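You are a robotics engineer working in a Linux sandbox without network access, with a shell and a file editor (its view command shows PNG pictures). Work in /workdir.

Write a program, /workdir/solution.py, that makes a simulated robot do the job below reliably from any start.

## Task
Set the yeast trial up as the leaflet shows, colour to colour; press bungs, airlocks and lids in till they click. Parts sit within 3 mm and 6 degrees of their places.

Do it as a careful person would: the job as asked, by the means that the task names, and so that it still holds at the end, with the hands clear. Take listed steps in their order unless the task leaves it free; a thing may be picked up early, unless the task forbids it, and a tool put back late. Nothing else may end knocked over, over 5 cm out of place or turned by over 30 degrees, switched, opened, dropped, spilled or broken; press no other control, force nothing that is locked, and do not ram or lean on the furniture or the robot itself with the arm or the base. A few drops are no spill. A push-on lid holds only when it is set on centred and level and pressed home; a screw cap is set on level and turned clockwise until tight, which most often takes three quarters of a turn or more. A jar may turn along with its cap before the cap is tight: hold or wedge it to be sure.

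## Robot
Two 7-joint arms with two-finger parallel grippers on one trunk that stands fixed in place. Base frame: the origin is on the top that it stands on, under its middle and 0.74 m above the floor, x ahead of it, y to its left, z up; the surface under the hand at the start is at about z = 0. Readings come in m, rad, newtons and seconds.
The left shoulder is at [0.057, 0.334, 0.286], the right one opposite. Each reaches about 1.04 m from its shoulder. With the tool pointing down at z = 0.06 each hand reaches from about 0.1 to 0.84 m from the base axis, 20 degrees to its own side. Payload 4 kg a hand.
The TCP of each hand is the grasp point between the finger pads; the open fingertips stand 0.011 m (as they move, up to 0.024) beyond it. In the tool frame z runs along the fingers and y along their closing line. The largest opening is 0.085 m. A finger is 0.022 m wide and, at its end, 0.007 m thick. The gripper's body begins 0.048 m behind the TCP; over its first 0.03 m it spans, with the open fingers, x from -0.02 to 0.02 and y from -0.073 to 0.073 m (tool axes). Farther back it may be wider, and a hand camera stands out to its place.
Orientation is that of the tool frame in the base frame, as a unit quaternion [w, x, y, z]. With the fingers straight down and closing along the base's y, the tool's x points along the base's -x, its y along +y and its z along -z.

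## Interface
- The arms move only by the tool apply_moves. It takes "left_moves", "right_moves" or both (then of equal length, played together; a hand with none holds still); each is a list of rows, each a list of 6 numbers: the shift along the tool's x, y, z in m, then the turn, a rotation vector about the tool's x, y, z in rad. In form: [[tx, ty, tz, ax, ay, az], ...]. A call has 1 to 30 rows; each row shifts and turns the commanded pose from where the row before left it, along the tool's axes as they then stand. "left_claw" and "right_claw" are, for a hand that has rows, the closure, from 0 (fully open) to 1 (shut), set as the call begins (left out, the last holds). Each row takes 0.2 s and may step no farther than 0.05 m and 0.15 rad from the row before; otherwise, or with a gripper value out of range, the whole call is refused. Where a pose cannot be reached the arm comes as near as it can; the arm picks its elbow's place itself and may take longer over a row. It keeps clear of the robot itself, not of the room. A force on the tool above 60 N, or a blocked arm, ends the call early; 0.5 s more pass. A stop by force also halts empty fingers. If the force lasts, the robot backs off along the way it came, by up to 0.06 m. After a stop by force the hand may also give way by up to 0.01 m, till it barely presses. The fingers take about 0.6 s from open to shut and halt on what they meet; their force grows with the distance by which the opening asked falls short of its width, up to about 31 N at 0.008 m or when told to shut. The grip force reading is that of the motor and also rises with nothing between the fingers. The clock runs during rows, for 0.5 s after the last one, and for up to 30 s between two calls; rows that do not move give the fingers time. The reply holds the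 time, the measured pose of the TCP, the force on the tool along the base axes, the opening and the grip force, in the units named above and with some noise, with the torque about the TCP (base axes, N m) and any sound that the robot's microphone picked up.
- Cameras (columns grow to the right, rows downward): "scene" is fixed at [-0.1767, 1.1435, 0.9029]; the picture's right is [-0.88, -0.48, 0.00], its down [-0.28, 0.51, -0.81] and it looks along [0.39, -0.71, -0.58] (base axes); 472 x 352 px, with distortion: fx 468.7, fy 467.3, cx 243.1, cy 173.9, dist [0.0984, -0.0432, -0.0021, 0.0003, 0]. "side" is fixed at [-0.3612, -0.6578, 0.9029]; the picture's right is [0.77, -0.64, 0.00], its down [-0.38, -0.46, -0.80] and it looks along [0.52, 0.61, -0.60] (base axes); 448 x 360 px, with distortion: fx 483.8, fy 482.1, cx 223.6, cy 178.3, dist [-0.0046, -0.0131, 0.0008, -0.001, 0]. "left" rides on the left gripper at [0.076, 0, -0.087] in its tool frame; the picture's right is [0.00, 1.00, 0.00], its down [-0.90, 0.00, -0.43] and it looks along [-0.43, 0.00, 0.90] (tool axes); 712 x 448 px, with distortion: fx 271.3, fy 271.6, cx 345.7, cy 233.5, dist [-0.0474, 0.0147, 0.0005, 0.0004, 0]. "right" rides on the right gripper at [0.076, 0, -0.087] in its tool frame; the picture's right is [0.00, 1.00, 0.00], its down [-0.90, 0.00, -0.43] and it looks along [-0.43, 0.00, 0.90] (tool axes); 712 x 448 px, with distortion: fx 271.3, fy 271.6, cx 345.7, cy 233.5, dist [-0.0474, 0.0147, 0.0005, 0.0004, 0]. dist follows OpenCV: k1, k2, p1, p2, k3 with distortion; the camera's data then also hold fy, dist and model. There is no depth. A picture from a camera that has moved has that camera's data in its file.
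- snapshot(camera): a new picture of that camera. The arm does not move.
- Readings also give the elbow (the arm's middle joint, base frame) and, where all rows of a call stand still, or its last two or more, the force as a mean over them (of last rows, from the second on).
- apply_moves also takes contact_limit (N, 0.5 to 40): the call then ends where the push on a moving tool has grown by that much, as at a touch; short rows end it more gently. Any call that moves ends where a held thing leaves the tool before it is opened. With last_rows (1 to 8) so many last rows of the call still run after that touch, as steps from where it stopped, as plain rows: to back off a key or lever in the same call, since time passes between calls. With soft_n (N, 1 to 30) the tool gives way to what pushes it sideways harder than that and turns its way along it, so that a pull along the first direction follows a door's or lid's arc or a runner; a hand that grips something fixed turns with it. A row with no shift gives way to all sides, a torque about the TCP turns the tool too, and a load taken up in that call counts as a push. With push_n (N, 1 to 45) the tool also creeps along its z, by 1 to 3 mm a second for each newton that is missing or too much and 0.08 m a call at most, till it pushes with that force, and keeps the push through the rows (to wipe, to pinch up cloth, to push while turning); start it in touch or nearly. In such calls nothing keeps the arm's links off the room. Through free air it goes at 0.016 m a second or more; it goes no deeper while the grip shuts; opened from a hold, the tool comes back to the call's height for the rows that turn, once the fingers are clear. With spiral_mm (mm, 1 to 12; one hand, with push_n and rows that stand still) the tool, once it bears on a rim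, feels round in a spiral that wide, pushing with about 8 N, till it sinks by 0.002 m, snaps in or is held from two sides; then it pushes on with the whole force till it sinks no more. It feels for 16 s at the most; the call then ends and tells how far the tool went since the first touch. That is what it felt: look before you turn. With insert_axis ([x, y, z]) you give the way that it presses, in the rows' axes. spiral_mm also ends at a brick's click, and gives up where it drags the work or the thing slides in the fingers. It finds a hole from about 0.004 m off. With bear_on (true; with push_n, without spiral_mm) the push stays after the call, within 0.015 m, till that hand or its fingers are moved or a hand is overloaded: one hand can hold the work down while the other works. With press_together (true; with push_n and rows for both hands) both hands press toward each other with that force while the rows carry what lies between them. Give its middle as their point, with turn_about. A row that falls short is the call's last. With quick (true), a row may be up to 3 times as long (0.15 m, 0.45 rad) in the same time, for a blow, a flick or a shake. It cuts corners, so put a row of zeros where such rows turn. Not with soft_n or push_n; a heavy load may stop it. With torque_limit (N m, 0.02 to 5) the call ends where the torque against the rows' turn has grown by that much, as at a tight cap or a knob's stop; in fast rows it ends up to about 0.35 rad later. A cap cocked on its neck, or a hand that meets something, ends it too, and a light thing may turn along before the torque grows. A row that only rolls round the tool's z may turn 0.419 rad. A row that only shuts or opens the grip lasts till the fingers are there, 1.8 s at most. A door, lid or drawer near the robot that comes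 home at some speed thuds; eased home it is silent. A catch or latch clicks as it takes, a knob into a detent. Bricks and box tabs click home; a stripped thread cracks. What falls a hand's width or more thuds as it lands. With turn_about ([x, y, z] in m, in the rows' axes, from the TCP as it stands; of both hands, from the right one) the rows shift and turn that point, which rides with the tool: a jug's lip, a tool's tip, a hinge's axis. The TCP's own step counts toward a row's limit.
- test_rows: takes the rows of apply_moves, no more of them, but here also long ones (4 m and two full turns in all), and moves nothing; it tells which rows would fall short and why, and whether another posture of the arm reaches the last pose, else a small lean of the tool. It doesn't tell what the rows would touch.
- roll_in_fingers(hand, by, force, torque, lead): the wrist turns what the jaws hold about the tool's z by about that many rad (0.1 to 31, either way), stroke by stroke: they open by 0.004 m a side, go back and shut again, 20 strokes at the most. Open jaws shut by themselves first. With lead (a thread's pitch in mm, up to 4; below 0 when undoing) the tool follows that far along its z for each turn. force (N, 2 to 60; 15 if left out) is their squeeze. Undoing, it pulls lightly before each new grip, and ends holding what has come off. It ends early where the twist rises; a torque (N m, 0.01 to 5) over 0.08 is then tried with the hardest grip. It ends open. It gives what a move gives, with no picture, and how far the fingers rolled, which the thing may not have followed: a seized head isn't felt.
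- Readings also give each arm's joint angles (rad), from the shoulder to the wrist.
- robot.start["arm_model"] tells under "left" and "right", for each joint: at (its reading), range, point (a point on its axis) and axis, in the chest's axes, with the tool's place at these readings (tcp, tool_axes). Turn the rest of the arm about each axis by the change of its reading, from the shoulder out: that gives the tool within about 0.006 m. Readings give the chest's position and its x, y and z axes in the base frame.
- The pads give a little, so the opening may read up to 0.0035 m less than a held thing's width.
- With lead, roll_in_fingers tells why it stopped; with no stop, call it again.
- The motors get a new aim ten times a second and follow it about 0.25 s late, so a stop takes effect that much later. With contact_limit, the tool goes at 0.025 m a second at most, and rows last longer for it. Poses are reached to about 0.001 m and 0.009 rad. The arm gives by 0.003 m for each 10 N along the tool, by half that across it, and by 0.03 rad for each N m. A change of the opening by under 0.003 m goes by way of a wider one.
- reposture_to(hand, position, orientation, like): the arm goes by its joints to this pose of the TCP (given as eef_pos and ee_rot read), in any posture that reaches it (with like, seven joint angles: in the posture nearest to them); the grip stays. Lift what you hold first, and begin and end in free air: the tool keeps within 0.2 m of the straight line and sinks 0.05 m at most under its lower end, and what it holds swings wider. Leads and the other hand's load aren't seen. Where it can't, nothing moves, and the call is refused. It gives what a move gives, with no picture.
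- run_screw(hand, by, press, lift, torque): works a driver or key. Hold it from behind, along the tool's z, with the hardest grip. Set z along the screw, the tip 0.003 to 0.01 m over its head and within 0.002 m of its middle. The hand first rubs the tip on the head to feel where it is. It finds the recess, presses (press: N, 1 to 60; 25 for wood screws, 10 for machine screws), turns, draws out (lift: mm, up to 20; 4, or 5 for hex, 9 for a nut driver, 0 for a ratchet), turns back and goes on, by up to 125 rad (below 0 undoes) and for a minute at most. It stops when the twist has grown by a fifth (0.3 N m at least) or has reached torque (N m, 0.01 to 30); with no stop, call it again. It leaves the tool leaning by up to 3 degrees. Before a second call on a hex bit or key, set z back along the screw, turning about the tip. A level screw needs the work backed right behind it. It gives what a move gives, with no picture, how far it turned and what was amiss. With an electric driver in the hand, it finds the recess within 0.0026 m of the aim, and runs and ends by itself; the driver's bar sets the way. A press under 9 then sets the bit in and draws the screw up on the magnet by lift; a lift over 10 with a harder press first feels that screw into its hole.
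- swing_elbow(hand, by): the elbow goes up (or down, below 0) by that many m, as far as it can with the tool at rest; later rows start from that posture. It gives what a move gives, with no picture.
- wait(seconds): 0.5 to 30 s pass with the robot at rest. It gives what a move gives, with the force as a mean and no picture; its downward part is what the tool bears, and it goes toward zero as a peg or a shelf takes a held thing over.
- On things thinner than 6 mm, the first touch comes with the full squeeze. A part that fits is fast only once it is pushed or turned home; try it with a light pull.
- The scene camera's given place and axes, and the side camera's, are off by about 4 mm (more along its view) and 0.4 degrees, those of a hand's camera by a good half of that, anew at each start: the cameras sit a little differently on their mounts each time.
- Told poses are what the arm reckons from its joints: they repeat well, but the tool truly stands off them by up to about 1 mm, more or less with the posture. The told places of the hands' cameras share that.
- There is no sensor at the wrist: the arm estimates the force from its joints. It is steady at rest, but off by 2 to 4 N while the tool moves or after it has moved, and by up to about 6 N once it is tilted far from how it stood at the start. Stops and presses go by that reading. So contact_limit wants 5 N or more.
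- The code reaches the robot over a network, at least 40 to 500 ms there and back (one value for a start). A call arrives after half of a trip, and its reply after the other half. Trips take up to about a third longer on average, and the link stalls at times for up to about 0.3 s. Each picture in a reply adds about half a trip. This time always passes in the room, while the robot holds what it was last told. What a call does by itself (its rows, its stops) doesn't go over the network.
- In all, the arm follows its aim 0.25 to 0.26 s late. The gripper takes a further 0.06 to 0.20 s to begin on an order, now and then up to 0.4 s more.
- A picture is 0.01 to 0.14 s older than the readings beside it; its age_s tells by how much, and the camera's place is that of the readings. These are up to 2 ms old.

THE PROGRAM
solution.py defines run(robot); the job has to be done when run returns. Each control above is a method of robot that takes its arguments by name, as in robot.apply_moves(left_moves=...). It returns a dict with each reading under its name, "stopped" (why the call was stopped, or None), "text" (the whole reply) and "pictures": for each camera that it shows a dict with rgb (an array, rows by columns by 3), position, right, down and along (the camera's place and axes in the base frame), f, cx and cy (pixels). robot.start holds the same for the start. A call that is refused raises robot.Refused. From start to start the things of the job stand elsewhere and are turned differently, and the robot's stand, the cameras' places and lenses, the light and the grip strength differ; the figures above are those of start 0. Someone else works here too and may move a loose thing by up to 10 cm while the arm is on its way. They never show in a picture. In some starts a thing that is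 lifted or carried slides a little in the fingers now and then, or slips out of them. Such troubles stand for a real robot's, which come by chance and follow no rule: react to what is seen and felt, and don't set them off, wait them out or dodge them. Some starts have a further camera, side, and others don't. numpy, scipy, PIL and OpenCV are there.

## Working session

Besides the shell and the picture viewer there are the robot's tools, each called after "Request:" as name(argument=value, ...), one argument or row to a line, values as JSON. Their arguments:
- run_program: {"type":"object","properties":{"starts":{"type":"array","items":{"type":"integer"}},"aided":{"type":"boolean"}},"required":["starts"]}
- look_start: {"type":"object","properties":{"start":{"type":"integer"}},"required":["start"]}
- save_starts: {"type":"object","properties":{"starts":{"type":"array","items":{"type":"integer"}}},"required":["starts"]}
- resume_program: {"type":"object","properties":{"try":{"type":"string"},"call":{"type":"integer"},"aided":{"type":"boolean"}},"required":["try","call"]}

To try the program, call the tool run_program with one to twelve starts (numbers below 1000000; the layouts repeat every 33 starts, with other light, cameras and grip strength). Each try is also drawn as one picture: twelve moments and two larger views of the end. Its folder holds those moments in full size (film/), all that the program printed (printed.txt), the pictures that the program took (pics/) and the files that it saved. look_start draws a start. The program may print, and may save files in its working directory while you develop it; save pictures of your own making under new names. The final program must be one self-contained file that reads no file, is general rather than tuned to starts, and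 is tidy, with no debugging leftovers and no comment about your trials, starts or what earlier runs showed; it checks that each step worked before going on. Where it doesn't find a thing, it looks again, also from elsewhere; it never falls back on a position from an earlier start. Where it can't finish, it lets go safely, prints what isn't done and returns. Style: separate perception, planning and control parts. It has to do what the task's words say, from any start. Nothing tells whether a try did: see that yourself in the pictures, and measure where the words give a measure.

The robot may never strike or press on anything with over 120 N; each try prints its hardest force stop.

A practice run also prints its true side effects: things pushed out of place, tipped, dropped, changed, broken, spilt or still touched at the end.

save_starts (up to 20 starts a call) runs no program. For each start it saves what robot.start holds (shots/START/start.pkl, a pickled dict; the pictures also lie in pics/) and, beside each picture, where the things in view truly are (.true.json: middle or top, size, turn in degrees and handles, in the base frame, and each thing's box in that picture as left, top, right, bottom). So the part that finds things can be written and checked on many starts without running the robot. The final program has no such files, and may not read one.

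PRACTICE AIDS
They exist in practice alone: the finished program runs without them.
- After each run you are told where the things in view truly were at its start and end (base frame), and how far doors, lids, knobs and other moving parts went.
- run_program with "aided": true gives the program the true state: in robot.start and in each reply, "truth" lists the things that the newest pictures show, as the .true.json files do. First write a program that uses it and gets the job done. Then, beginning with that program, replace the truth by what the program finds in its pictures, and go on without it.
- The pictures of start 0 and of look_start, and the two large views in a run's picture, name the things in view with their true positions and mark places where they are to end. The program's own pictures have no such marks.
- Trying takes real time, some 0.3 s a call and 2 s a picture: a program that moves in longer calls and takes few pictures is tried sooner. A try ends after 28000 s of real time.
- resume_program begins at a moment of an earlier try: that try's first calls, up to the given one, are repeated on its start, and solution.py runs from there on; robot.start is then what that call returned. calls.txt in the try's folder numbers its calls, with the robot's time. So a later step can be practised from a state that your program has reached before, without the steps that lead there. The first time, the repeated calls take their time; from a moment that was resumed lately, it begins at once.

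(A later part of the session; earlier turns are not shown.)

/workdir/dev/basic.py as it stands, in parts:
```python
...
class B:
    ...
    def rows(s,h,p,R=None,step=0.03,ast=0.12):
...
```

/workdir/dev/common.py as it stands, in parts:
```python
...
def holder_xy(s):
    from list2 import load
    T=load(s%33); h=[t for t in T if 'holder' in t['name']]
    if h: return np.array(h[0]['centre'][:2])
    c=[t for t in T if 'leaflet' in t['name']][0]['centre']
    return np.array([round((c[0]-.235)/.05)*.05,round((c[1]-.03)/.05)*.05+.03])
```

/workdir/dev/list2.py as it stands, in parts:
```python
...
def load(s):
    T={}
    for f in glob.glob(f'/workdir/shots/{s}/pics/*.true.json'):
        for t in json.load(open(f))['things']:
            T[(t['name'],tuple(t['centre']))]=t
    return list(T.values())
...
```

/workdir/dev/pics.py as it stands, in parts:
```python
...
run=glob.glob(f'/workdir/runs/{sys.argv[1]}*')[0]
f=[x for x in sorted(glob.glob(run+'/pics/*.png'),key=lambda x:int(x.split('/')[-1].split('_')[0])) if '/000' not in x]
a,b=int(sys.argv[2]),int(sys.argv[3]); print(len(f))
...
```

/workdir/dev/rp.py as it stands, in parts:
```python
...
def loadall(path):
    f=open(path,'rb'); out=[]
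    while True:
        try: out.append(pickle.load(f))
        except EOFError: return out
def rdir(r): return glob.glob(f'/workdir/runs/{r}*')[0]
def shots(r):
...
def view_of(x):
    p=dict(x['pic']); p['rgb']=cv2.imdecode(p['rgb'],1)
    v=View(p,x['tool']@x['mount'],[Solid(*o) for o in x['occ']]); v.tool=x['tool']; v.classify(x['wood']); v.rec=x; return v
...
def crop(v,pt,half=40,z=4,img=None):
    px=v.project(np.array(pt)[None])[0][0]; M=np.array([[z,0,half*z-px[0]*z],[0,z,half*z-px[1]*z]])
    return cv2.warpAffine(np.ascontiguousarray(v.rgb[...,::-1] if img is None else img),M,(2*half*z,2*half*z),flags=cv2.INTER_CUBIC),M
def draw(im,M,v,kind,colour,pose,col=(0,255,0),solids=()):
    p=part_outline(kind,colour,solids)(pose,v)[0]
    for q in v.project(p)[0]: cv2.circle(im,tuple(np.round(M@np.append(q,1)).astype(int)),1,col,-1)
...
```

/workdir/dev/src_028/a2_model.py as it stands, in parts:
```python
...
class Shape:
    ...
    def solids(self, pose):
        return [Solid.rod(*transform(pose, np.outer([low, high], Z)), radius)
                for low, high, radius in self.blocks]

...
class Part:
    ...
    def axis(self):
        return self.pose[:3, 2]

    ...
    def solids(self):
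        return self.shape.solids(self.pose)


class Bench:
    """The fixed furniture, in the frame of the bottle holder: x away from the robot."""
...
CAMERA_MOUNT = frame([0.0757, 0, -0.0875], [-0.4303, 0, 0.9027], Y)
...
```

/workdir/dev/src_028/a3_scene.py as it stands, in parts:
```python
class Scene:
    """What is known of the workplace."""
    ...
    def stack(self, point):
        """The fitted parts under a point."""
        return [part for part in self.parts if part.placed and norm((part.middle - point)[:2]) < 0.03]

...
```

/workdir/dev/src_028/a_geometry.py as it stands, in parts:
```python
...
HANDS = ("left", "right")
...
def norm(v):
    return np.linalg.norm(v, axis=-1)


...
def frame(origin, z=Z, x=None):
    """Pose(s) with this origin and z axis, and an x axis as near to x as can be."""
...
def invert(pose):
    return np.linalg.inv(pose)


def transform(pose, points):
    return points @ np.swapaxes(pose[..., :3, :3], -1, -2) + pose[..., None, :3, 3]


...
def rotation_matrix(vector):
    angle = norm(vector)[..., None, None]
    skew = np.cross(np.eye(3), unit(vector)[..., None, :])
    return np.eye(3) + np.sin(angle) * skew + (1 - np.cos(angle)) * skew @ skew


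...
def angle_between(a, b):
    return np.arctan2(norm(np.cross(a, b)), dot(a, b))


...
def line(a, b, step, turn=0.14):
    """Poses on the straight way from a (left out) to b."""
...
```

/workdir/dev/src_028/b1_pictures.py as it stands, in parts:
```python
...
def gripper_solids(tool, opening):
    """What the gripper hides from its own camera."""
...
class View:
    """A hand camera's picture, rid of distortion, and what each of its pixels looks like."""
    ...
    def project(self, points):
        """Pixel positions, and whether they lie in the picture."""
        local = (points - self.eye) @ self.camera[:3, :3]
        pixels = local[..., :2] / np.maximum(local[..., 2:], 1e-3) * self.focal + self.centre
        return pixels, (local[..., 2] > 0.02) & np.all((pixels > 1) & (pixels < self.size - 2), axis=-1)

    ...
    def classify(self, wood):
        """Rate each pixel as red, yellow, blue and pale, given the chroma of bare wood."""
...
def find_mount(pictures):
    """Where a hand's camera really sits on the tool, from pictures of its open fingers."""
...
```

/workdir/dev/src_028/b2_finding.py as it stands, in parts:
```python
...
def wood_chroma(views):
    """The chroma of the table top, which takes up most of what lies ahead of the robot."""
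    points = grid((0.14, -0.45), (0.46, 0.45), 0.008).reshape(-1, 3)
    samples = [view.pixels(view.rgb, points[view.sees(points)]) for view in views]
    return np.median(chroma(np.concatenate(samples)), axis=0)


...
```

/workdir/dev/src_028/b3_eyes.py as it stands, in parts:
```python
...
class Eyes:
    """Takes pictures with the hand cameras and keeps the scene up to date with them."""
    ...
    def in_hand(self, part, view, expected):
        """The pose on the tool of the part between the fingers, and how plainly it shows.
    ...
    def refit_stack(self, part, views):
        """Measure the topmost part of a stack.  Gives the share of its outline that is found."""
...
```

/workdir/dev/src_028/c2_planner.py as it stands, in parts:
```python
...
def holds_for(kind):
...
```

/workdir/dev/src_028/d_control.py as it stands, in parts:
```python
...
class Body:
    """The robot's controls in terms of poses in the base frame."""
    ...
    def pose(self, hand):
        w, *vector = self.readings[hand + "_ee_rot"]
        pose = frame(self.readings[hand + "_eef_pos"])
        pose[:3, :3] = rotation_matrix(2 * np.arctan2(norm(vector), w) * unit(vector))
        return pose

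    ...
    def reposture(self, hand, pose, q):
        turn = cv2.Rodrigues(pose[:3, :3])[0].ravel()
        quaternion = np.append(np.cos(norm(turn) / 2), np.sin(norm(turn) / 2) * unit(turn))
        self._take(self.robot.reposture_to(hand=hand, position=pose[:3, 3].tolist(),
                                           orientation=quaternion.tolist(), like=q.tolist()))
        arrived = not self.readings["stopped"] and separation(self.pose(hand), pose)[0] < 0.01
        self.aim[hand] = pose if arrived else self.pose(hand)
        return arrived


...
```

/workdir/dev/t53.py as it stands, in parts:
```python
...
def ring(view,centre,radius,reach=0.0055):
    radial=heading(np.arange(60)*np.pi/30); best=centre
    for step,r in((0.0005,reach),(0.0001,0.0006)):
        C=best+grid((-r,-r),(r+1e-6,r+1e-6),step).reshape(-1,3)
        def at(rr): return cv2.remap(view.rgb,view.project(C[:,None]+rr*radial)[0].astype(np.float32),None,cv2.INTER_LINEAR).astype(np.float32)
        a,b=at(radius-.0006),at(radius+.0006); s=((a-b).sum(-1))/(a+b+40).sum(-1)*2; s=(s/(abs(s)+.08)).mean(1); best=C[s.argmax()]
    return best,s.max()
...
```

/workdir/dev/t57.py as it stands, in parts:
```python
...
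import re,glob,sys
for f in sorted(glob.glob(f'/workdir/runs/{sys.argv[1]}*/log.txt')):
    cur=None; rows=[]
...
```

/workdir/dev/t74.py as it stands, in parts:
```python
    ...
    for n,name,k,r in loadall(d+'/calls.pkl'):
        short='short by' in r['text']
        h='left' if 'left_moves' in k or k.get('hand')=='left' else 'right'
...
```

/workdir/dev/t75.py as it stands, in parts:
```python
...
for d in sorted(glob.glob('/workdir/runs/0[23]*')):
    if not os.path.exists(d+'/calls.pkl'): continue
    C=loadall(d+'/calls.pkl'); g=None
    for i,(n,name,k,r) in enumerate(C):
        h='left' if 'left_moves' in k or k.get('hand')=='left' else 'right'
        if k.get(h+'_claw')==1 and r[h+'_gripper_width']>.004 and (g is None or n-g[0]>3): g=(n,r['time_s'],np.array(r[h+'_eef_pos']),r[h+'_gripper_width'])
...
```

```bash
cd /workdir/dev; export OPENBLAS_NUM_THREADS=1; cat > t77.py <<'E'
# rectified close views: airlock from above before the bell; bell's open end
from rp import *
def rect(v,F,half=.02,n=300):
    g=np.linspace(-half,half,n); P=transform(F,np.stack([*np.meshgrid(g,g),np.zeros((n,n))],-1).reshape(-1,3)); px=v.project(P)[0].reshape(n,n,2).astype(np.float32)
    im=cv2.remap(np.ascontiguousarray(v.rgb[...,::-1]),px,None,cv2.INTER_CUBIC); im=np.clip((im/255.)**.7*255,0,255).astype(np.uint8)
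    for k in range(-20,21): x=int(n/2+k*.001/half*n/2); cv2.line(im,(x,n//2),(x,n//2+(10 if k%5==0 else 4)),(0,255,0),1)
    return im
out=[]
for run in ('027_start104','027_start106','027_start130','027_start124'):
    best=None
    for x in shots(run):
        eye=(x['tool']@x['mount'])[:3,3]; P=[Part(*p) for p in x['parts']]
        for p in P:
            if p.kind=='airlock' and (p.placed or p.axis[2]>.99) and not any(q.kind=='bell' and q.placed and q.placed==p.placed for q in P) and not x['load']:
                a=angle_between(eye-p.top,Z); d=norm(eye-p.top)
                if best is None or a+d<best[0]: best=(a+d,x,p,a,d)
    _,x,p,a,d=best; print(run,x['n'],np.degrees(a),d); out.append(rect(view_of(x),frame(p.top-.022*Z)))
D=pickle.load(open('bells.pkl','rb')); o2=[]
for i,n,sg in((20,397,-1),(16,337,1),(2,311,-1),(18,515,1)):
    b=D[i]; x=next(x for x in b['recs'] if x['n']==n); o2.append(rect(view_of(x),frame(b['c']+sg*.018*b['ax'],sg*b['ax'],np.cross(b['ax'],Z))))
cv2.imwrite('a.png',np.vstack([np.hstack(out),np.hstack(o2)]))
E
python3 t77.py
```

```text
027_start104 273 26.247742641975755 0.15003487319479258
027_start106 348 31.428311015667397 0.18090620154484696
027_start130 364 32.02420470044781 0.17675600021031573
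027_start124 365 29.807984486049552 0.18509186682534262
```

View /workdir/dev/a.png

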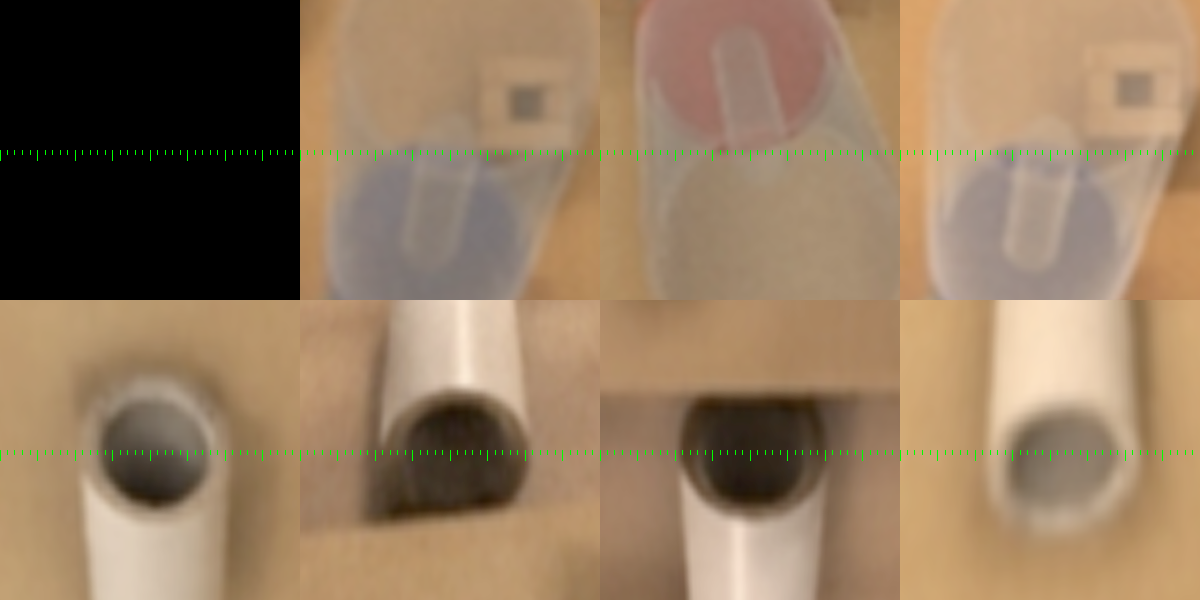

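```bash
cd /workdir/dev; export OPENBLAS_NUM_THREADS=1; cat ../runs/028_start135/pics/568_left.json | head -c 700; echo; sed -n '1,3p;330,345p' ../runs/028_start135/calls.txt | cut -c1-200; ls ../runs/028_start135/pics | wc -l
```

```text
{"position": [0.3855, -0.1779, 0.3689], "right": [-0.8647, -0.5023, 0.0002], "down": [-0.4537, 0.7812, 0.4288], "along": [-0.2155, 0.3707, -0.9034], "f": 271.3, "cx": 345.7, "cy": 233.5, "fy": 271.6, "dist": [-0.0474, 0.0147, 0.0005, 0.0004, 0], "model": "radial", "age_s": 0.123}
1 6.7 s apply_moves
2 8.0 s apply_moves
3 14.5 s apply_moves
330 527.3 s snapshot
331 530.8 s apply_moves
332 531.0 s snapshot
333 532.3 s apply_moves
334 532.5 s snapshot
335 534.5 s apply_moves
336 534.7 s snapshot
337 536.2 s apply_moves
338 537.1 s apply_moves
339 538.1 s apply_moves
340 539.8 s apply_moves
341 541.6 s apply_moves
342 542.6 s apply_moves
343 543.5 s apply_moves
344 544.8 s apply_moves
345 547.1 s apply_moves
286
```

```bash
cd /workdir/dev; export OPENBLAS_NUM_THREADS=1; cat > t78.py <<'E'
# unaided runs: bell offsets from the top views after release
from rp import *
exec(open('t53.py').read().split('for r in sorted')[0].split('from rp import *')[1])
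tiles=[]
for r in sorted(glob.glob('/workdir/runs/'+sys.argv[1]+'*')):
    s=int(r.split('start')[1]); o=holder_xy(s); res=[]; row=[]
    for f in sorted(glob.glob(r+'/pics/*.json')):
        if 'true' in f or 'scene' in f or 'side' in f: continue
        J=json.load(open(f)); eye=np.array(J['position'])
        for i in range(3):
            top=np.append(o+[0,(1-i)*.092],.237)
            if norm(eye-top-[-.02,0,.155])<.008:
                J['rgb']=cv2.imread(f[:-4]+'png')[...,::-1].copy(); v=View(J,frame(eye,J['along'],J['right']))
                c,s1=ring(v,top,.01587,.006); b,s2=ring(v,c-.015*Z,.0098); res.append(f"{'ryb'[i]}{os.path.basename(f)[:5]} s{s1:.1f},{s2:.1f} {((b-c)[:2]*1000).round(1)}")
                row.append(crop(v,c,40,3)[0])
    print(s,*res)
    if s==int(sys.argv[2]): cv2.imwrite('a.png',np.hstack(row))
E
python3 t78.py 028 135
```

```text
132 y436_r s0.5,0.7 [-1.1  1.5] r467_r s0.6,0.7 [-1.3 -0.3] b491_r s0.6,0.8 [-0.8 -0.2]
133 y363_r s0.4,0.5 [ 0.1 -1. ] r394_r s0.4,0.6 [-3.9  1.4] b423_r s0.5,0.7 [-1.6 -0.1]
134 y376_l s0.4,0.7 [-3.3  0.8] r405_l s0.3,0.7 [-1.8  0.3] b438_l s0.3,0.7 [-0.5 -0.3]
135 y388_l s0.4,0.7 [-0.7  0.3] r419_l s0.4,0.6 [3.2 1.7] b444_r s0.6,0.2 [5.  5.3]
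136 y367_l s0.4,0.7 [-0.5 -0.2] r398_l s0.6,0.6 [6.1 0.3] b427_l s0.5,0.7 [-2.1  0.1]
137 y402_r s0.4,0.7 [-3.8  0.1] r456_l s0.4,0.6 [-4.1  0.3] b487_l s0.3,0.7 [-1.4  0.7]
138 y337_r s0.4,0.6 [-0.9  1.3] r365_l s0.4,0.7 [-0.8  0.6] b393_r s0.5,0.7 [-0.9  0.1]
139 y388_r s0.6,0.7 [-0.8 -0.5] r418_l s0.6,0.6 [ 5.6 -0.1] b450_r s0.6,0.8 [-0.1  0.1]
140 y409_l s0.6,0.6 [-0.6  0.5] r440_l s0.5,0.5 [-0.3  0. ] b468_l s0.6,0.5 [-1.  -1.4]
141 y429_l s0.6,0.7 [0.1 0.8] r459_l s0.5,0.7 [-0.8  0.3] b491_r s0.6,0.7 [0.2 1. ]
142 y362_l s0.5,0.6 [-0.1  0.2] r394_l s0.4,0.7 [-0.9  0. ] b421_l s0.6,0.7 [-0.6  0.1]
143 y406_l s0.6,0.6 [1.2 0.3] r433_l s0.6,0.6 [-0.7  0.4] b465_r s0.7,0.6 [ 6.1 -0.2]
```

View /workdir/dev/a.png

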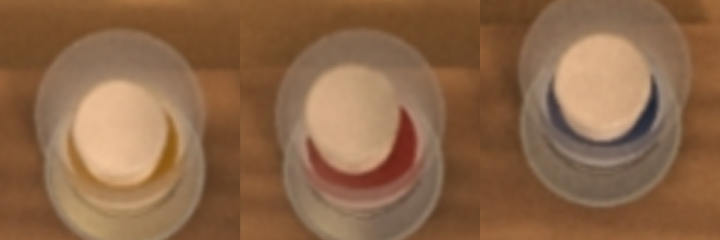

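```bash
cd /workdir/dev; export OPENBLAS_NUM_THREADS=1; cat > t79.py <<'E'
from rp import *
r=rdir(sys.argv[1]); rows=[]
for a,b in zip(sys.argv[2::2],sys.argv[3::2]):
    out=[]
    for f in sorted(glob.glob(r+'/pics/*.png')):
        n=int(os.path.basename(f)[:3])
        if int(a)<=n<=int(b):
            im=cv2.resize(cv2.imread(f)[215:385,275:415],None,fx=1.8,fy=1.8,interpolation=cv2.INTER_CUBIC); cv2.putText(im,str(n),(2,15),0,.5,(0,255,0),1); out.append(im)
    rows.append(np.hstack((out+[out[0]*0]*6)[:6]))
cv2.imwrite('a.png',np.vstack(rows))
E
python3 t79.py 028_start135 360 386 390 417 421 442; sed -n '390,419p' ../runs/028_start135/calls.txt | tr '\n' ';'
```

```text
390 617.9 s apply_moves;391 618.1 s snapshot;392 619.3 s apply_moves;393 619.5 s snapshot;394 620.9 s apply_moves;395 621.8 s apply_moves;396 623.5 s apply_moves;397 625.4 s apply_moves;398 626.5 s apply_moves;399 628.7 s apply_moves;400 631.1 s apply_moves;401 631.2 s snapshot;402 637.6 s apply_moves;403 644.6 s apply_moves;404 648.3 s apply_moves;405 648.4 s snapshot;406 650.2 s apply_moves;407 650.4 s snapshot;408 652.4 s apply_moves;409 654.0 s apply_moves;410 655.6 s apply_moves;411 657.3 s apply_moves;412 657.5 s snapshot;413 661.3 s apply_moves;414 661.5 s snapshot;415 663.4 s apply_moves;416 665.3 s apply_moves;417 666.6 s apply_moves;418 668.1 s apply_moves;419 668.2 s snapshot;
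```

View /workdir/dev/a.png

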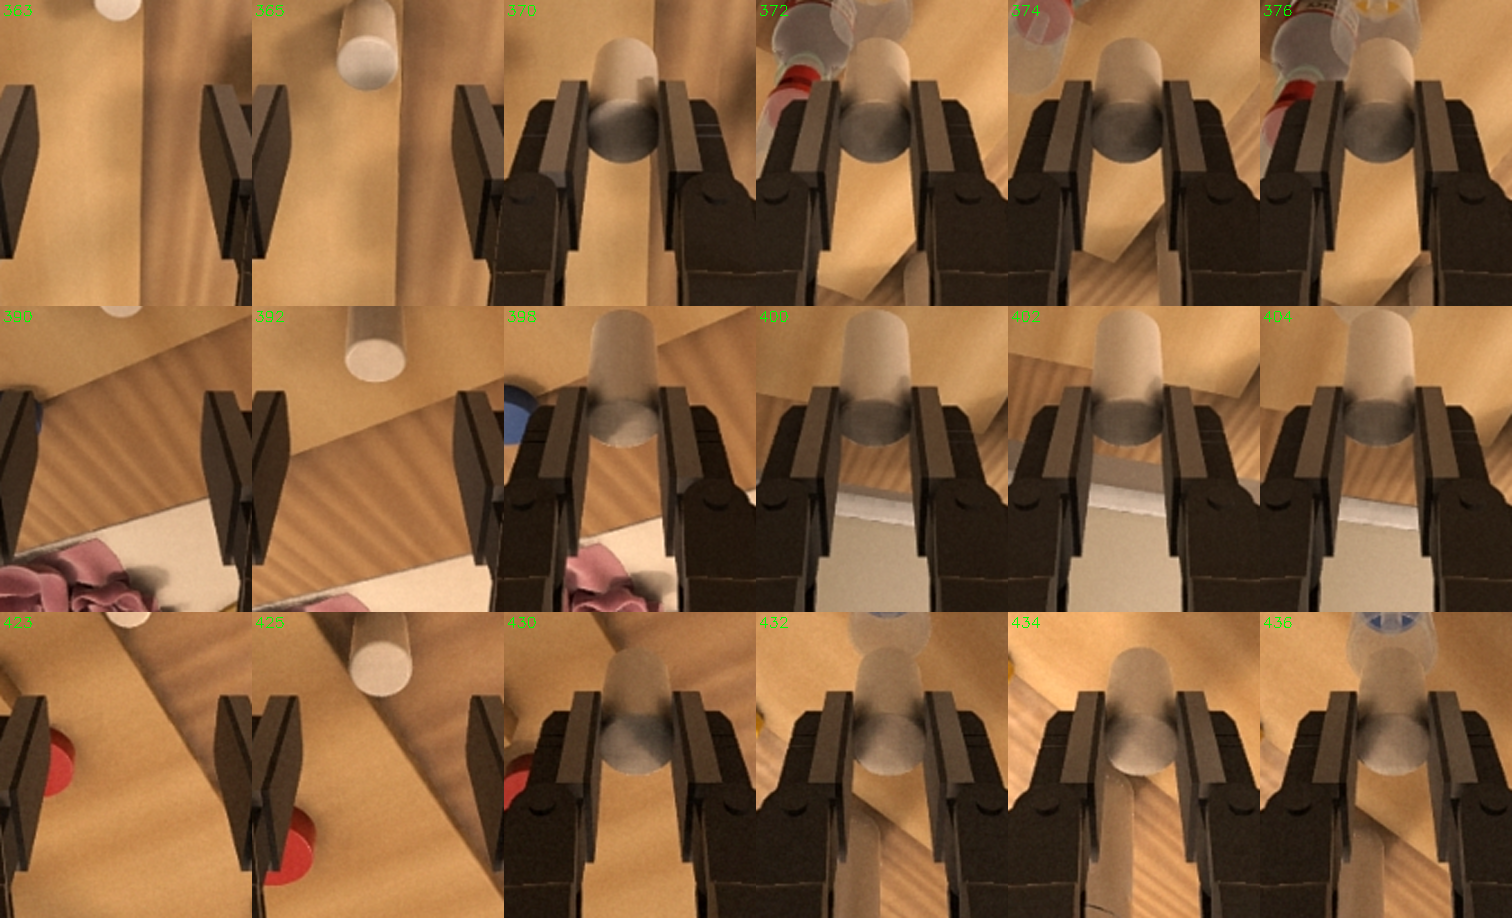

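```bash
cd /workdir/dev; export OPENBLAS_NUM_THREADS=1; cat > un.py <<'E'
# views from an unaided run's pics
from rp import *
def pics(run):
    out=[]
    for f in sorted(glob.glob(rdir(run)+'/pics/*.json')):
        b=os.path.basename(f)[:-5]
        if 'true' in b or b.split('_')[1] not in HANDS or b[:3]=='000': continue
        J=json.load(open(f)); out.append(dict(n=int(b.split('_')[0]),hand=b.split('_')[1],J=J,f=f[:-4]+'png'))
    return out
def pic(x): return dict(x['J'],rgb=cv2.imread(x['f'])[...,::-1].copy())
def tool_of(x): J=x['J']; return frame(J['position'],J['along'],J['right'])@invert(CAMERA_MOUNT)
def calib(P,hand):
    X_=[x for x in P if x['hand']==hand][:5]; m=find_mount([pic(x) for x in X_])[0]
    return m,wood_chroma([View(pic(x),tool_of(x)@m,gripper_solids(tool_of(x),.085)) for x in X_])
def uview(x,cal,opening=.085):
    T=tool_of(x); v=View(pic(x),T@cal[0],gripper_solids(T,opening)); v.tool=T; v.classify(cal[1]); return v
E
cat > t80.py <<'E'
from un import *
P=pics('028_start135'); cal=calib(P,'left'); print((cal[0]-CAMERA_MOUNT)[:3,3]*1000); out=[]
E_=Eyes(None,None,Scene()); E_.scene.bench=Bench(frame([.35,-.02,0])); A=Part('airlock','red',frame([.349,.073,.149]),'red'); E_.scene.parts=[A]
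H=holds_for('bell'); V=[]
for x in P:
    if 390<=x['n']<=419:
        v=uview(x,cal,.02 if 398<=x['n']<410 else .085); T=v.tool; print(x['n'],(T[:3,3]*1000).round(1),T[:3,2].round(3),T[:3,1].round(2))
        if 398<=x['n']<=404:
            phi=angle_between(T[:3,2],-Z) if x['n']>398 else None
            if phi is None: continue
            c=[k for k in range(len(H.poses)) if abs(np.arctan2(-H.poses[k][2,0],-H.poses[k][2,2])-phi)<.05]; k=min(c,key=lambda k:H.costs[k]+10*(H.poses[k][2,3]<.03))
            b=Part('bell',None,np.eye(4)); held,r=E_.in_hand(b,v,invert(H.poses[k])); b.pose=T@held; print('   held',r.round(2),((held-invert(H.poses[k]))[:3,3]*1000).round(1),'foot',(b.pose[:3,3]*1000).round(1))
            v.occluders+=b.solids(); V.append(v); A.pose=frame([.349,.073,.149]); s=E_.refit_stack(A,V); print('   airlock',round(s,2),(A.top*1000).round(1))
            im,M=crop(v,A.top,60,4); draw(im,M,v,'airlock','red',A.pose); out.append(im)
cv2.imwrite('a.png',np.hstack(out))
E
python3 t80.py
```

```text
[-0.6928  2.2163  1.6577]
390 [ 278.2 -360.8  151. ] [-0.125 -0.223 -0.967] [ 0.87 -0.49  0.  ]
392 [ 270.7 -371.7   97.8] [-0.125 -0.223 -0.967] [ 0.87 -0.49  0.  ]
398 [ 266.9 -380.1  133.2] [-0.126 -0.23  -0.965] [ 0.87 -0.49  0.  ]
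400 [347.2  70.2 327.1] [-0.067  0.254 -0.965] [-0.96 -0.26 -0.  ]
   held 0.23 [-0.   0.  -3.5] foot [346.7  72.5 287.7]
   airlock 0.58 [348.7  71.5 236.5]
402 [334.  119.  341.8] [-0.067  0.254 -0.965] [-0.96 -0.26 -0.  ]
   held 0.23 [ 0.  -0.  -2.9] foot [333.4 121.5 301.9]
   airlock 0.55 [348.6  71.8 236.5]
404 [347.1  69.5 307.9] [-0.067  0.254 -0.965] [-0.96 -0.26 -0.  ]
   held 0.19 [-0.   0.  -6.4] foot [346.7  71.  271.4]
   airlock 0.55 [348.5  71.8 236.4]
419 [289.4  72.4 281.8] [ 0.372 -0.002 -0.928] [ 0. -1.  0.]
```

View /workdir/dev/a.png

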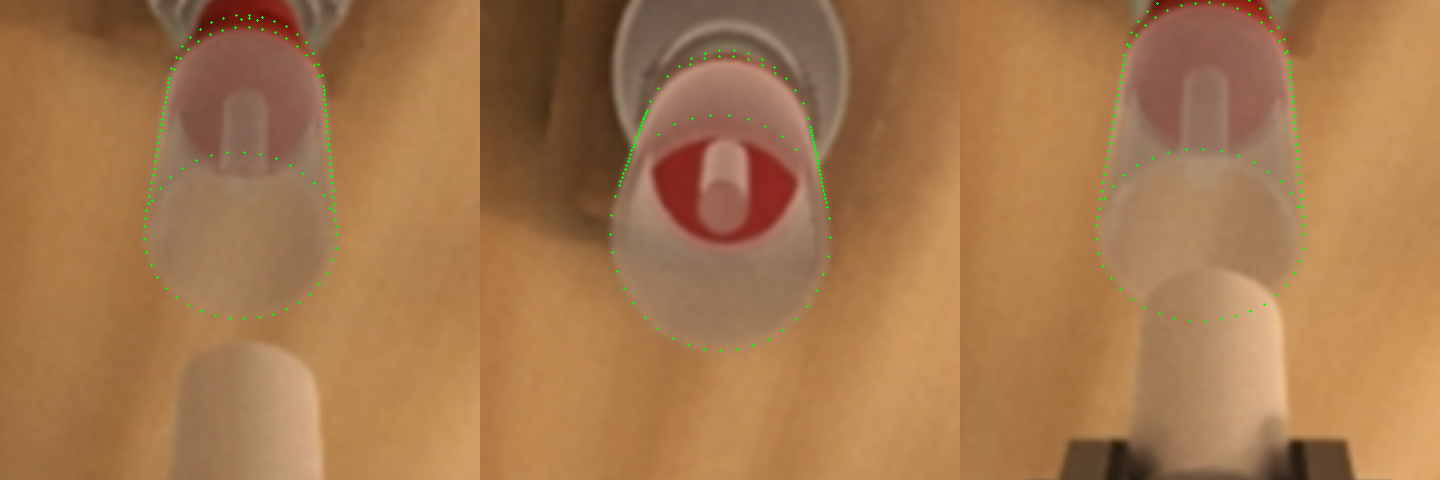

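```bash
cd /workdir/dev; export OPENBLAS_NUM_THREADS=1; sed -i 's/H.costs\[k\]+10\*(H.poses\[k\]\[2,3\]<.03))/H.costs[k]+1000*abs(H.poses[k][2,3]-.055)); print([((H.poses[j][:3,3]*1000).round(1),H.costs[j].round(2)) for j in c if H.poses[j][2,3]>.045],k)/; s/im,M=crop(v,A.top,60,4); draw(im,M,v,.airlock.,.red.,A.pose)/v.occluders=v.occluders[:-1]; im,M=crop(v,b.middle,60,4); draw(im,M,v,"bell",None,b.pose)/' t80.py; python3 t80.py
```

```text
[-0.6928  2.2163  1.6577]
390 [ 278.2 -360.8  151. ] [-0.125 -0.223 -0.967] [ 0.87 -0.49  0.  ]
392 [ 270.7 -371.7   97.8] [-0.125 -0.223 -0.967] [ 0.87 -0.49  0.  ]
398 [ 266.9 -380.1  133.2] [-0.126 -0.23  -0.965] [ 0.87 -0.49  0.  ]
400 [347.2  70.2 327.1] [-0.067  0.254 -0.965] [-0.96 -0.26 -0.  ]
[(array([ 3.1,  0. , 51.8]), np.float64(0.18)), (array([ 5.1,  0. , 51.8]), np.float64(0.41)), (array([ 7.1,  0. , 51.8]), np.float64(0.49)), (array([10.1,  0. , 51.8]), np.float64(0.93))] 24
   held 0.56 [ 0.2 -0.   2.7] foot [346.3  74.  272.7]
   airlock 0.58 [348.7  71.5 236.5]
402 [334.  119.  341.8] [-0.067  0.254 -0.965] [-0.96 -0.26 -0.  ]
[(array([ 3.1,  0. , 51.8]), np.float64(0.18)), (array([ 5.1,  0. , 51.8]), np.float64(0.41)), (array([ 7.1,  0. , 51.8]), np.float64(0.49)), (array([10.1,  0. , 51.8]), np.float64(0.93))] 24
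   held 0.55 [ 0.2 -0.1  2.7] foot [333.2 122.8 287.5]
   airlock 0.55 [348.6  71.8 236.5]
404 [347.1  69.5 307.9] [-0.067  0.254 -0.965] [-0.96 -0.26 -0.  ]
[(array([ 3.1,  0. , 51.8]), np.float64(0.18)), (array([ 5.1,  0. , 51.8]), np.float64(0.41)), (array([ 7.1,  0. , 51.8]), np.float64(0.49)), (array([10.1,  0. , 51.8]), np.float64(0.93))] 24
   held 0.53 [ 0.2 -0.   2.7] foot [346.2  73.2 253.5]
   airlock 0.57 [348.6  71.7 236.4]
419 [289.4  72.4 281.8] [ 0.372 -0.002 -0.928] [ 0. -1.  0.]
```

View /workdir/dev/a.png

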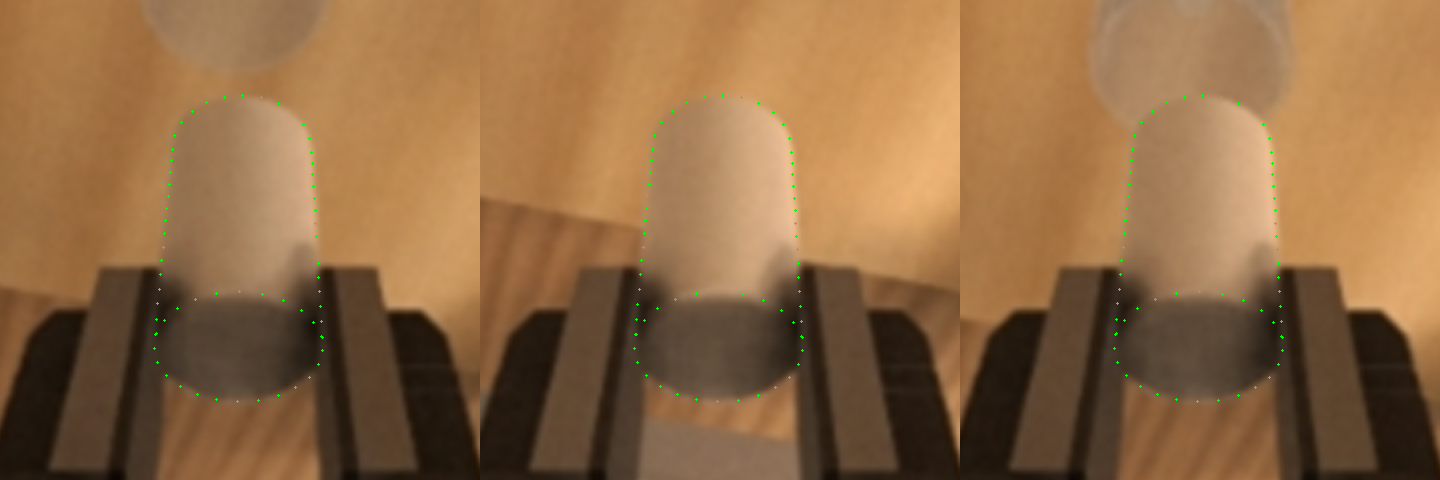

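```bash
cd /workdir/dev; export OPENBLAS_NUM_THREADS=1; grep snapshot ../runs/028_start135/calls.txt | awk '$1>330&&$1<430{printf "%s ",$1}'; echo; ls ../runs/028_start135/pics | grep png | awk -F_ '$1>355&&$1<445{printf "%s ",$1}'; echo; cat > t81.py <<'E'
# around a bell's release: commanded minus measured, and how the hand moves as it opens and draws back
from rp import *
B=Body.__new__(Body)
def pose(r,h): B.readings=r; return B.pose(h)
for d in sorted(glob.glob('/workdir/runs/'+sys.argv[1]+'*')):
    C=loadall(d+'/calls.pkl'); L=open(d+'/log.txt').read().splitlines(); ins={int(l.split('#')[1].split()[0]) for l in L if 'insert --bell True' in l}
    aim={}; hist=[]
    for n,name,k,r in C:
        h='left' if 'left_moves' in k or k.get('hand')=='left' else 'right'
        if name=='apply_moves' and h in aim and not r['stopped'] and 'short by' not in r['text']:
            for row in k[h+'_moves']: D=frame(row[:3]); D[:3,:3]=rotation_matrix(np.array(row[3:])); aim[h]=aim[h]@D
        elif name=='reposture_to': aim[h]=pose({h+'_ee_rot':k['orientation'],h+'_eef_pos':k['position']},h)
        else: aim[h]=pose(r,h)
        hist.append((n,h,aim[h],pose(r,h)))
    for i,(n,h,a,p) in enumerate(hist):
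        if n in ins:
            f=lambda v:str((v[:2]*1000).round(1).tolist()).replace(' ','')
            print(d[-3:],n,h[0],'cmd-meas',*[f((hist[j][2]-hist[j][3])[:3,3]) for j in range(i-6,i+2)],'open',f((hist[i+1][3]-p)[:3,3]))
E
python3 t81.py 027
```

```text
332 334 336 347 349 351 356 358 360 362 377 380 382 387 389 391 393 401 405 407 412 414 419 422 424 429 
358 363 365 370 372 374 376 388 390 392 398 400 402 404 419 423 425 430 432 434 436 444 
103 348 l cmd-meas [0.1,-0.1] [-0.9,-0.2] [-0.8,-0.3] [-0.6,-0.6] [-0.7,-0.6] [-0.4,-0.4] [-0.6,-0.4] [-0.5,-0.3] open [-0.1,-0.1]
103 378 l cmd-meas [-0.8,-0.4] [-0.5,0.0] [-0.8,0.1] [-0.5,-0.9] [-0.7,-0.3] [-0.9,0.1] [-1.0,-0.5] [-0.8,-0.4] open [-0.2,-0.1]
103 408 l cmd-meas [-0.6,0.0] [-0.5,0.5] [0.4,0.5] [-0.2,0.4] [-0.2,0.9] [0.5,0.5] [-0.2,0.8] [-0.2,0.8] open [0.0,0.0]
104 359 r cmd-meas [-0.0,0.0] [-0.1,0.4] [-0.1,-0.5] [-0.2,-0.6] [0.0,0.0] [-0.2,-0.6] [-0.2,-0.3] [-0.1,-0.3] open [-0.1,0.0]
104 412 l cmd-meas [0.4,-0.2] [0.3,-0.1] [0.8,0.4] [0.2,-0.7] [0.9,0.5] [0.4,-0.7] [0.8,0.4] [0.8,0.3] open [0.0,0.1]
104 457 l cmd-meas [-0.4,-0.9] [-0.6,-0.9] [0.2,-0.7] [0.1,-0.8] [0.2,-0.8] [-0.2,-0.6] [0.1,-0.7] [0.1,-0.7] open [0.0,0.0]
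106 343 r cmd-meas [-0.7,-0.1] [-0.4,-0.5] [-0.2,0.1] [-0.1,-0.3] [0.1,-0.7] [-0.2,0.1] [-0.0,-0.5] [-0.1,-0.3] open [0.1,-0.2]
106 375 l cmd-meas [-0.5,-0.1] [-0.8,0.4] [-0.6,0.6] [-0.3,0.7] [-0.0,0.8] [-0.9,0.3] [-0.4,0.3] [-0.5,0.2] open [0.1,0.1]
106 407 r cmd-meas [-0.1,-0.8] [0.5,-0.8] [0.4,0.3] [0.5,-0.1] [0.5,-0.5] [0.5,-0.2] [0.5,0.1] [0.5,0.1] open [0.0,0.0]
108 402 l cmd-meas [0.7,-0.1] [0.4,-0.0] [0.2,-0.2] [0.4,0.9] [0.4,0.2] [0.3,-0.4] [0.6,0.2] [0.5,0.1] open [0.1,0.1]
108 432 l cmd-meas [-0.3,0.8] [-0.5,1.2] [0.3,0.4] [-0.2,0.7] [0.2,0.9] [-0.8,0.0] [0.1,0.7] [-0.0,0.4] open [0.1,0.3]
108 463 r cmd-meas [-0.3,0.4] [-0.4,0.4] [-0.6,0.4] [-0.1,0.7] [-0.5,0.9] [-0.2,1.0] [0.1,0.9] [0.1,0.8] open [0.0,0.1]
111 398 l cmd-meas [-0.3,0.7] [-0.3,1.0] [-0.1,0.5] [-0.3,0.9] [0.0,0.7] [-0.3,0.7] [-0.6,0.7] [-0.6,0.6] open [0.0,0.1]
111 421 r cmd-meas [0.9,0.6] [-0.1,0.2] [0.8,0.9] [0.1,0.3] [-0.2,0.2] [0.2,0.3] [0.0,0.2] [-0.2,0.3] open [0.2,-0.1]
111 451 r cmd-meas [0.8,0.5] [0.3,-0.1] [0.4,-0.0] [0.6,-0.1] [0.3,0.7] [0.2,0.1] [0.3,-0.4] [0.9,0.3] open [-0.6,-0.7]
113 385 r cmd-meas [-0.4,-0.6] [0.1,0.3] [-0.8,-0.1] [-0.5,0.4] [0.3,0.2] [-0.0,-0.4] [-0.8,-0.3] [-0.1,-0.2] open [-0.7,-0.1]
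113 413 l cmd-meas [-0.4,-0.5] [0.2,-0.2] [0.0,-0.3] [-0.1,-0.6] [-0.8,-0.3] [-0.8,-0.4] [-0.5,-0.1] [-0.5,-0.1] open [0.0,0.0]
113 440 r cmd-meas [0.1,0.2] [-0.1,-0.4] [-0.4,0.4] [-0.2,-0.3] [0.4,0.4] [-0.3,0.5] [-0.4,-0.4] [-0.2,0.5] open [-0.2,-0.9]
119 344 l cmd-meas [0.0,-1.6] [-0.9,-0.8] [-0.4,-0.9] [-0.2,-0.8] [0.1,-1.3] [-0.3,-0.4] [0.1,-0.7] [0.1,-0.6] open [0.0,-0.1]
119 556 l cmd-meas [-0.1,0.2] [-0.7,0.3] [-0.1,-0.1] [-0.3,-0.2] [-0.2,-0.3] [-0.4,-0.0] [-0.7,-0.0] [-0.7,-0.0] open [0.0,0.0]
119 586 l cmd-meas [-0.8,-0.1] [-1.1,0.1] [-0.7,-0.6] [-0.3,0.5] [-0.7,-0.1] [-1.1,-0.4] [-0.4,-0.7] [-0.7,0.5] open [0.3,-1.2]
120 326 r cmd-meas [-0.2,-0.3] [-0.1,-0.4] [0.0,-0.9] [0.4,-0.1] [-0.5,0.2] [-0.2,-0.4] [0.1,-0.8] [0.3,-0.2] open [-0.2,-0.6]
120 353 l cmd-meas [0.0,-0.3] [0.6,0.1] [0.4,0.5] [-0.3,-0.2] [-0.3,-0.3] [0.6,-0.1] [0.5,0.0] [0.7,0.1] open [-0.2,-0.1]
120 433 r cmd-meas [-0.1,0.3] [-0.5,0.1] [-0.6,0.1] [-0.0,1.1] [-0.2,0.4] [-0.3,-0.4] [-0.1,0.7] [-0.2,0.6] open [0.1,0.1]
124 361 r cmd-meas [0.2,-0.8] [0.1,-0.3] [0.5,-0.3] [0.0,-0.4] [0.7,-0.6] [0.8,-0.6] [0.9,-0.6] [0.9,-0.6] open [0.0,0.0]
124 393 l cmd-meas [0.1,-0.2] [0.1,0.3] [0.2,-0.3] [0.3,0.1] [0.5,0.5] [-0.1,0.4] [0.4,0.5] [0.5,0.6] open [-0.1,-0.1]
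124 419 l cmd-meas [-0.3,-0.2] [-0.2,-0.5] [-0.5,-0.5] [-0.4,-0.9] [0.2,-0.8] [-0.6,-0.4] [-0.5,-0.7] [-0.2,-0.6] open [-0.3,-0.1]
127 319 r cmd-meas [0.3,-0.4] [-0.2,-0.3] [-0.4,-0.4] [-0.3,-0.2] [-0.3,-0.3] [-0.6,-0.5] [-0.6,-0.6] [-0.6,-0.6] open [0.0,0.0]
127 484 r cmd-meas [0.4,0.1] [-0.1,0.2] [-0.1,1.1] [-0.4,0.9] [-0.7,0.7] [0.0,0.4] [-0.2,0.2] [-0.2,0.2] open [0.0,0.0]
127 569 r cmd-meas [0.4,0.2] [0.1,0.5] [-0.0,0.4] [-0.6,0.3] [0.2,-0.1] [-0.2,0.6] [-0.6,0.4] [-0.6,0.4] open [0.0,0.0]
130 360 l cmd-meas [0.1,-0.5] [-0.1,-0.4] [-0.0,-0.2] [0.2,-0.4] [0.2,-0.5] [0.3,-0.7] [0.3,-0.4] [0.5,-0.7] open [-0.2,0.3]
130 441 l cmd-meas [0.3,-1.1] [0.5,-1.4] [1.3,-1.7] [0.7,-1.5] [0.8,-1.6] [0.6,-1.6] [0.9,-1.4] [0.9,-1.4] open [0.0,0.0]
130 467 r cmd-meas [-0.1,-0.3] [-1.0,0.0] [-0.5,0.2] [-0.7,0.2] [-0.7,0.1] [-0.3,0.0] [-0.8,0.0] [-0.8,0.0] open [0.0,0.0]
```

```bash
cd /workdir; wc -l solution.py; cmp solution.py dev/solution_028.py && echo same; ls; ls dev | head -120
```

```text
2443 solution.py
same
dev
pics
runs
shots
solution.py
src
start0
__pycache__
a.png
b.png
basic.py
bellf.npy
bells.pkl
build.sh
c.png
cam.py
cat.py
common.py
d.png
data.py
e1.py
e30.py
e31.py
e31b.py
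e32.py
e33.py
ed.py
exp.py
fin.py
fitik.py
holds.pkl
hooks.py
kin.py
l006.png
l009.png
l011.png
lg.sh
list.py
list2.py
m1.out
m1.png
m2.png
map0.png
map1.png
map2.png
maps.py
mock.py
mont.py
o1.txt
o2.txt
pc.py
pics.py
pl.py
pt.py
resume.txt
rp.py
s0_left.png
s0_right.png
s0_scene.png
s0_side.png
solution_028.py
src_025
src_026
src_027
src_028
st.py
survey0.py
survey1.py
sv.py
t1.py
t10.py
t11.py
t12.py
t13.py
t14.py
t2.py
t20.py
t21.py
t22.py
t23.py
t3.py
t30.py
t31.py
t4.py
t40.py
t41.py
t42.py
t43.py
t44.py
t45.py
t46.py
t47.py
t48.py
t5.py
t50.py
t51.py
t52.py
t53.py
t54.py
t55.py
t56.py
t57.py
t58.out
t58.py
t59.py
t6.py
t60.out
t60.py
t61.py
t62.py
t63.py
t64.py
t65.py
t66.py
t67.py
t68.py
t69.py
t7.py
t70.py
t71.py
t72.py
t73.out
t73.py
t74.py
t75.py
t76.py
t77.py
```

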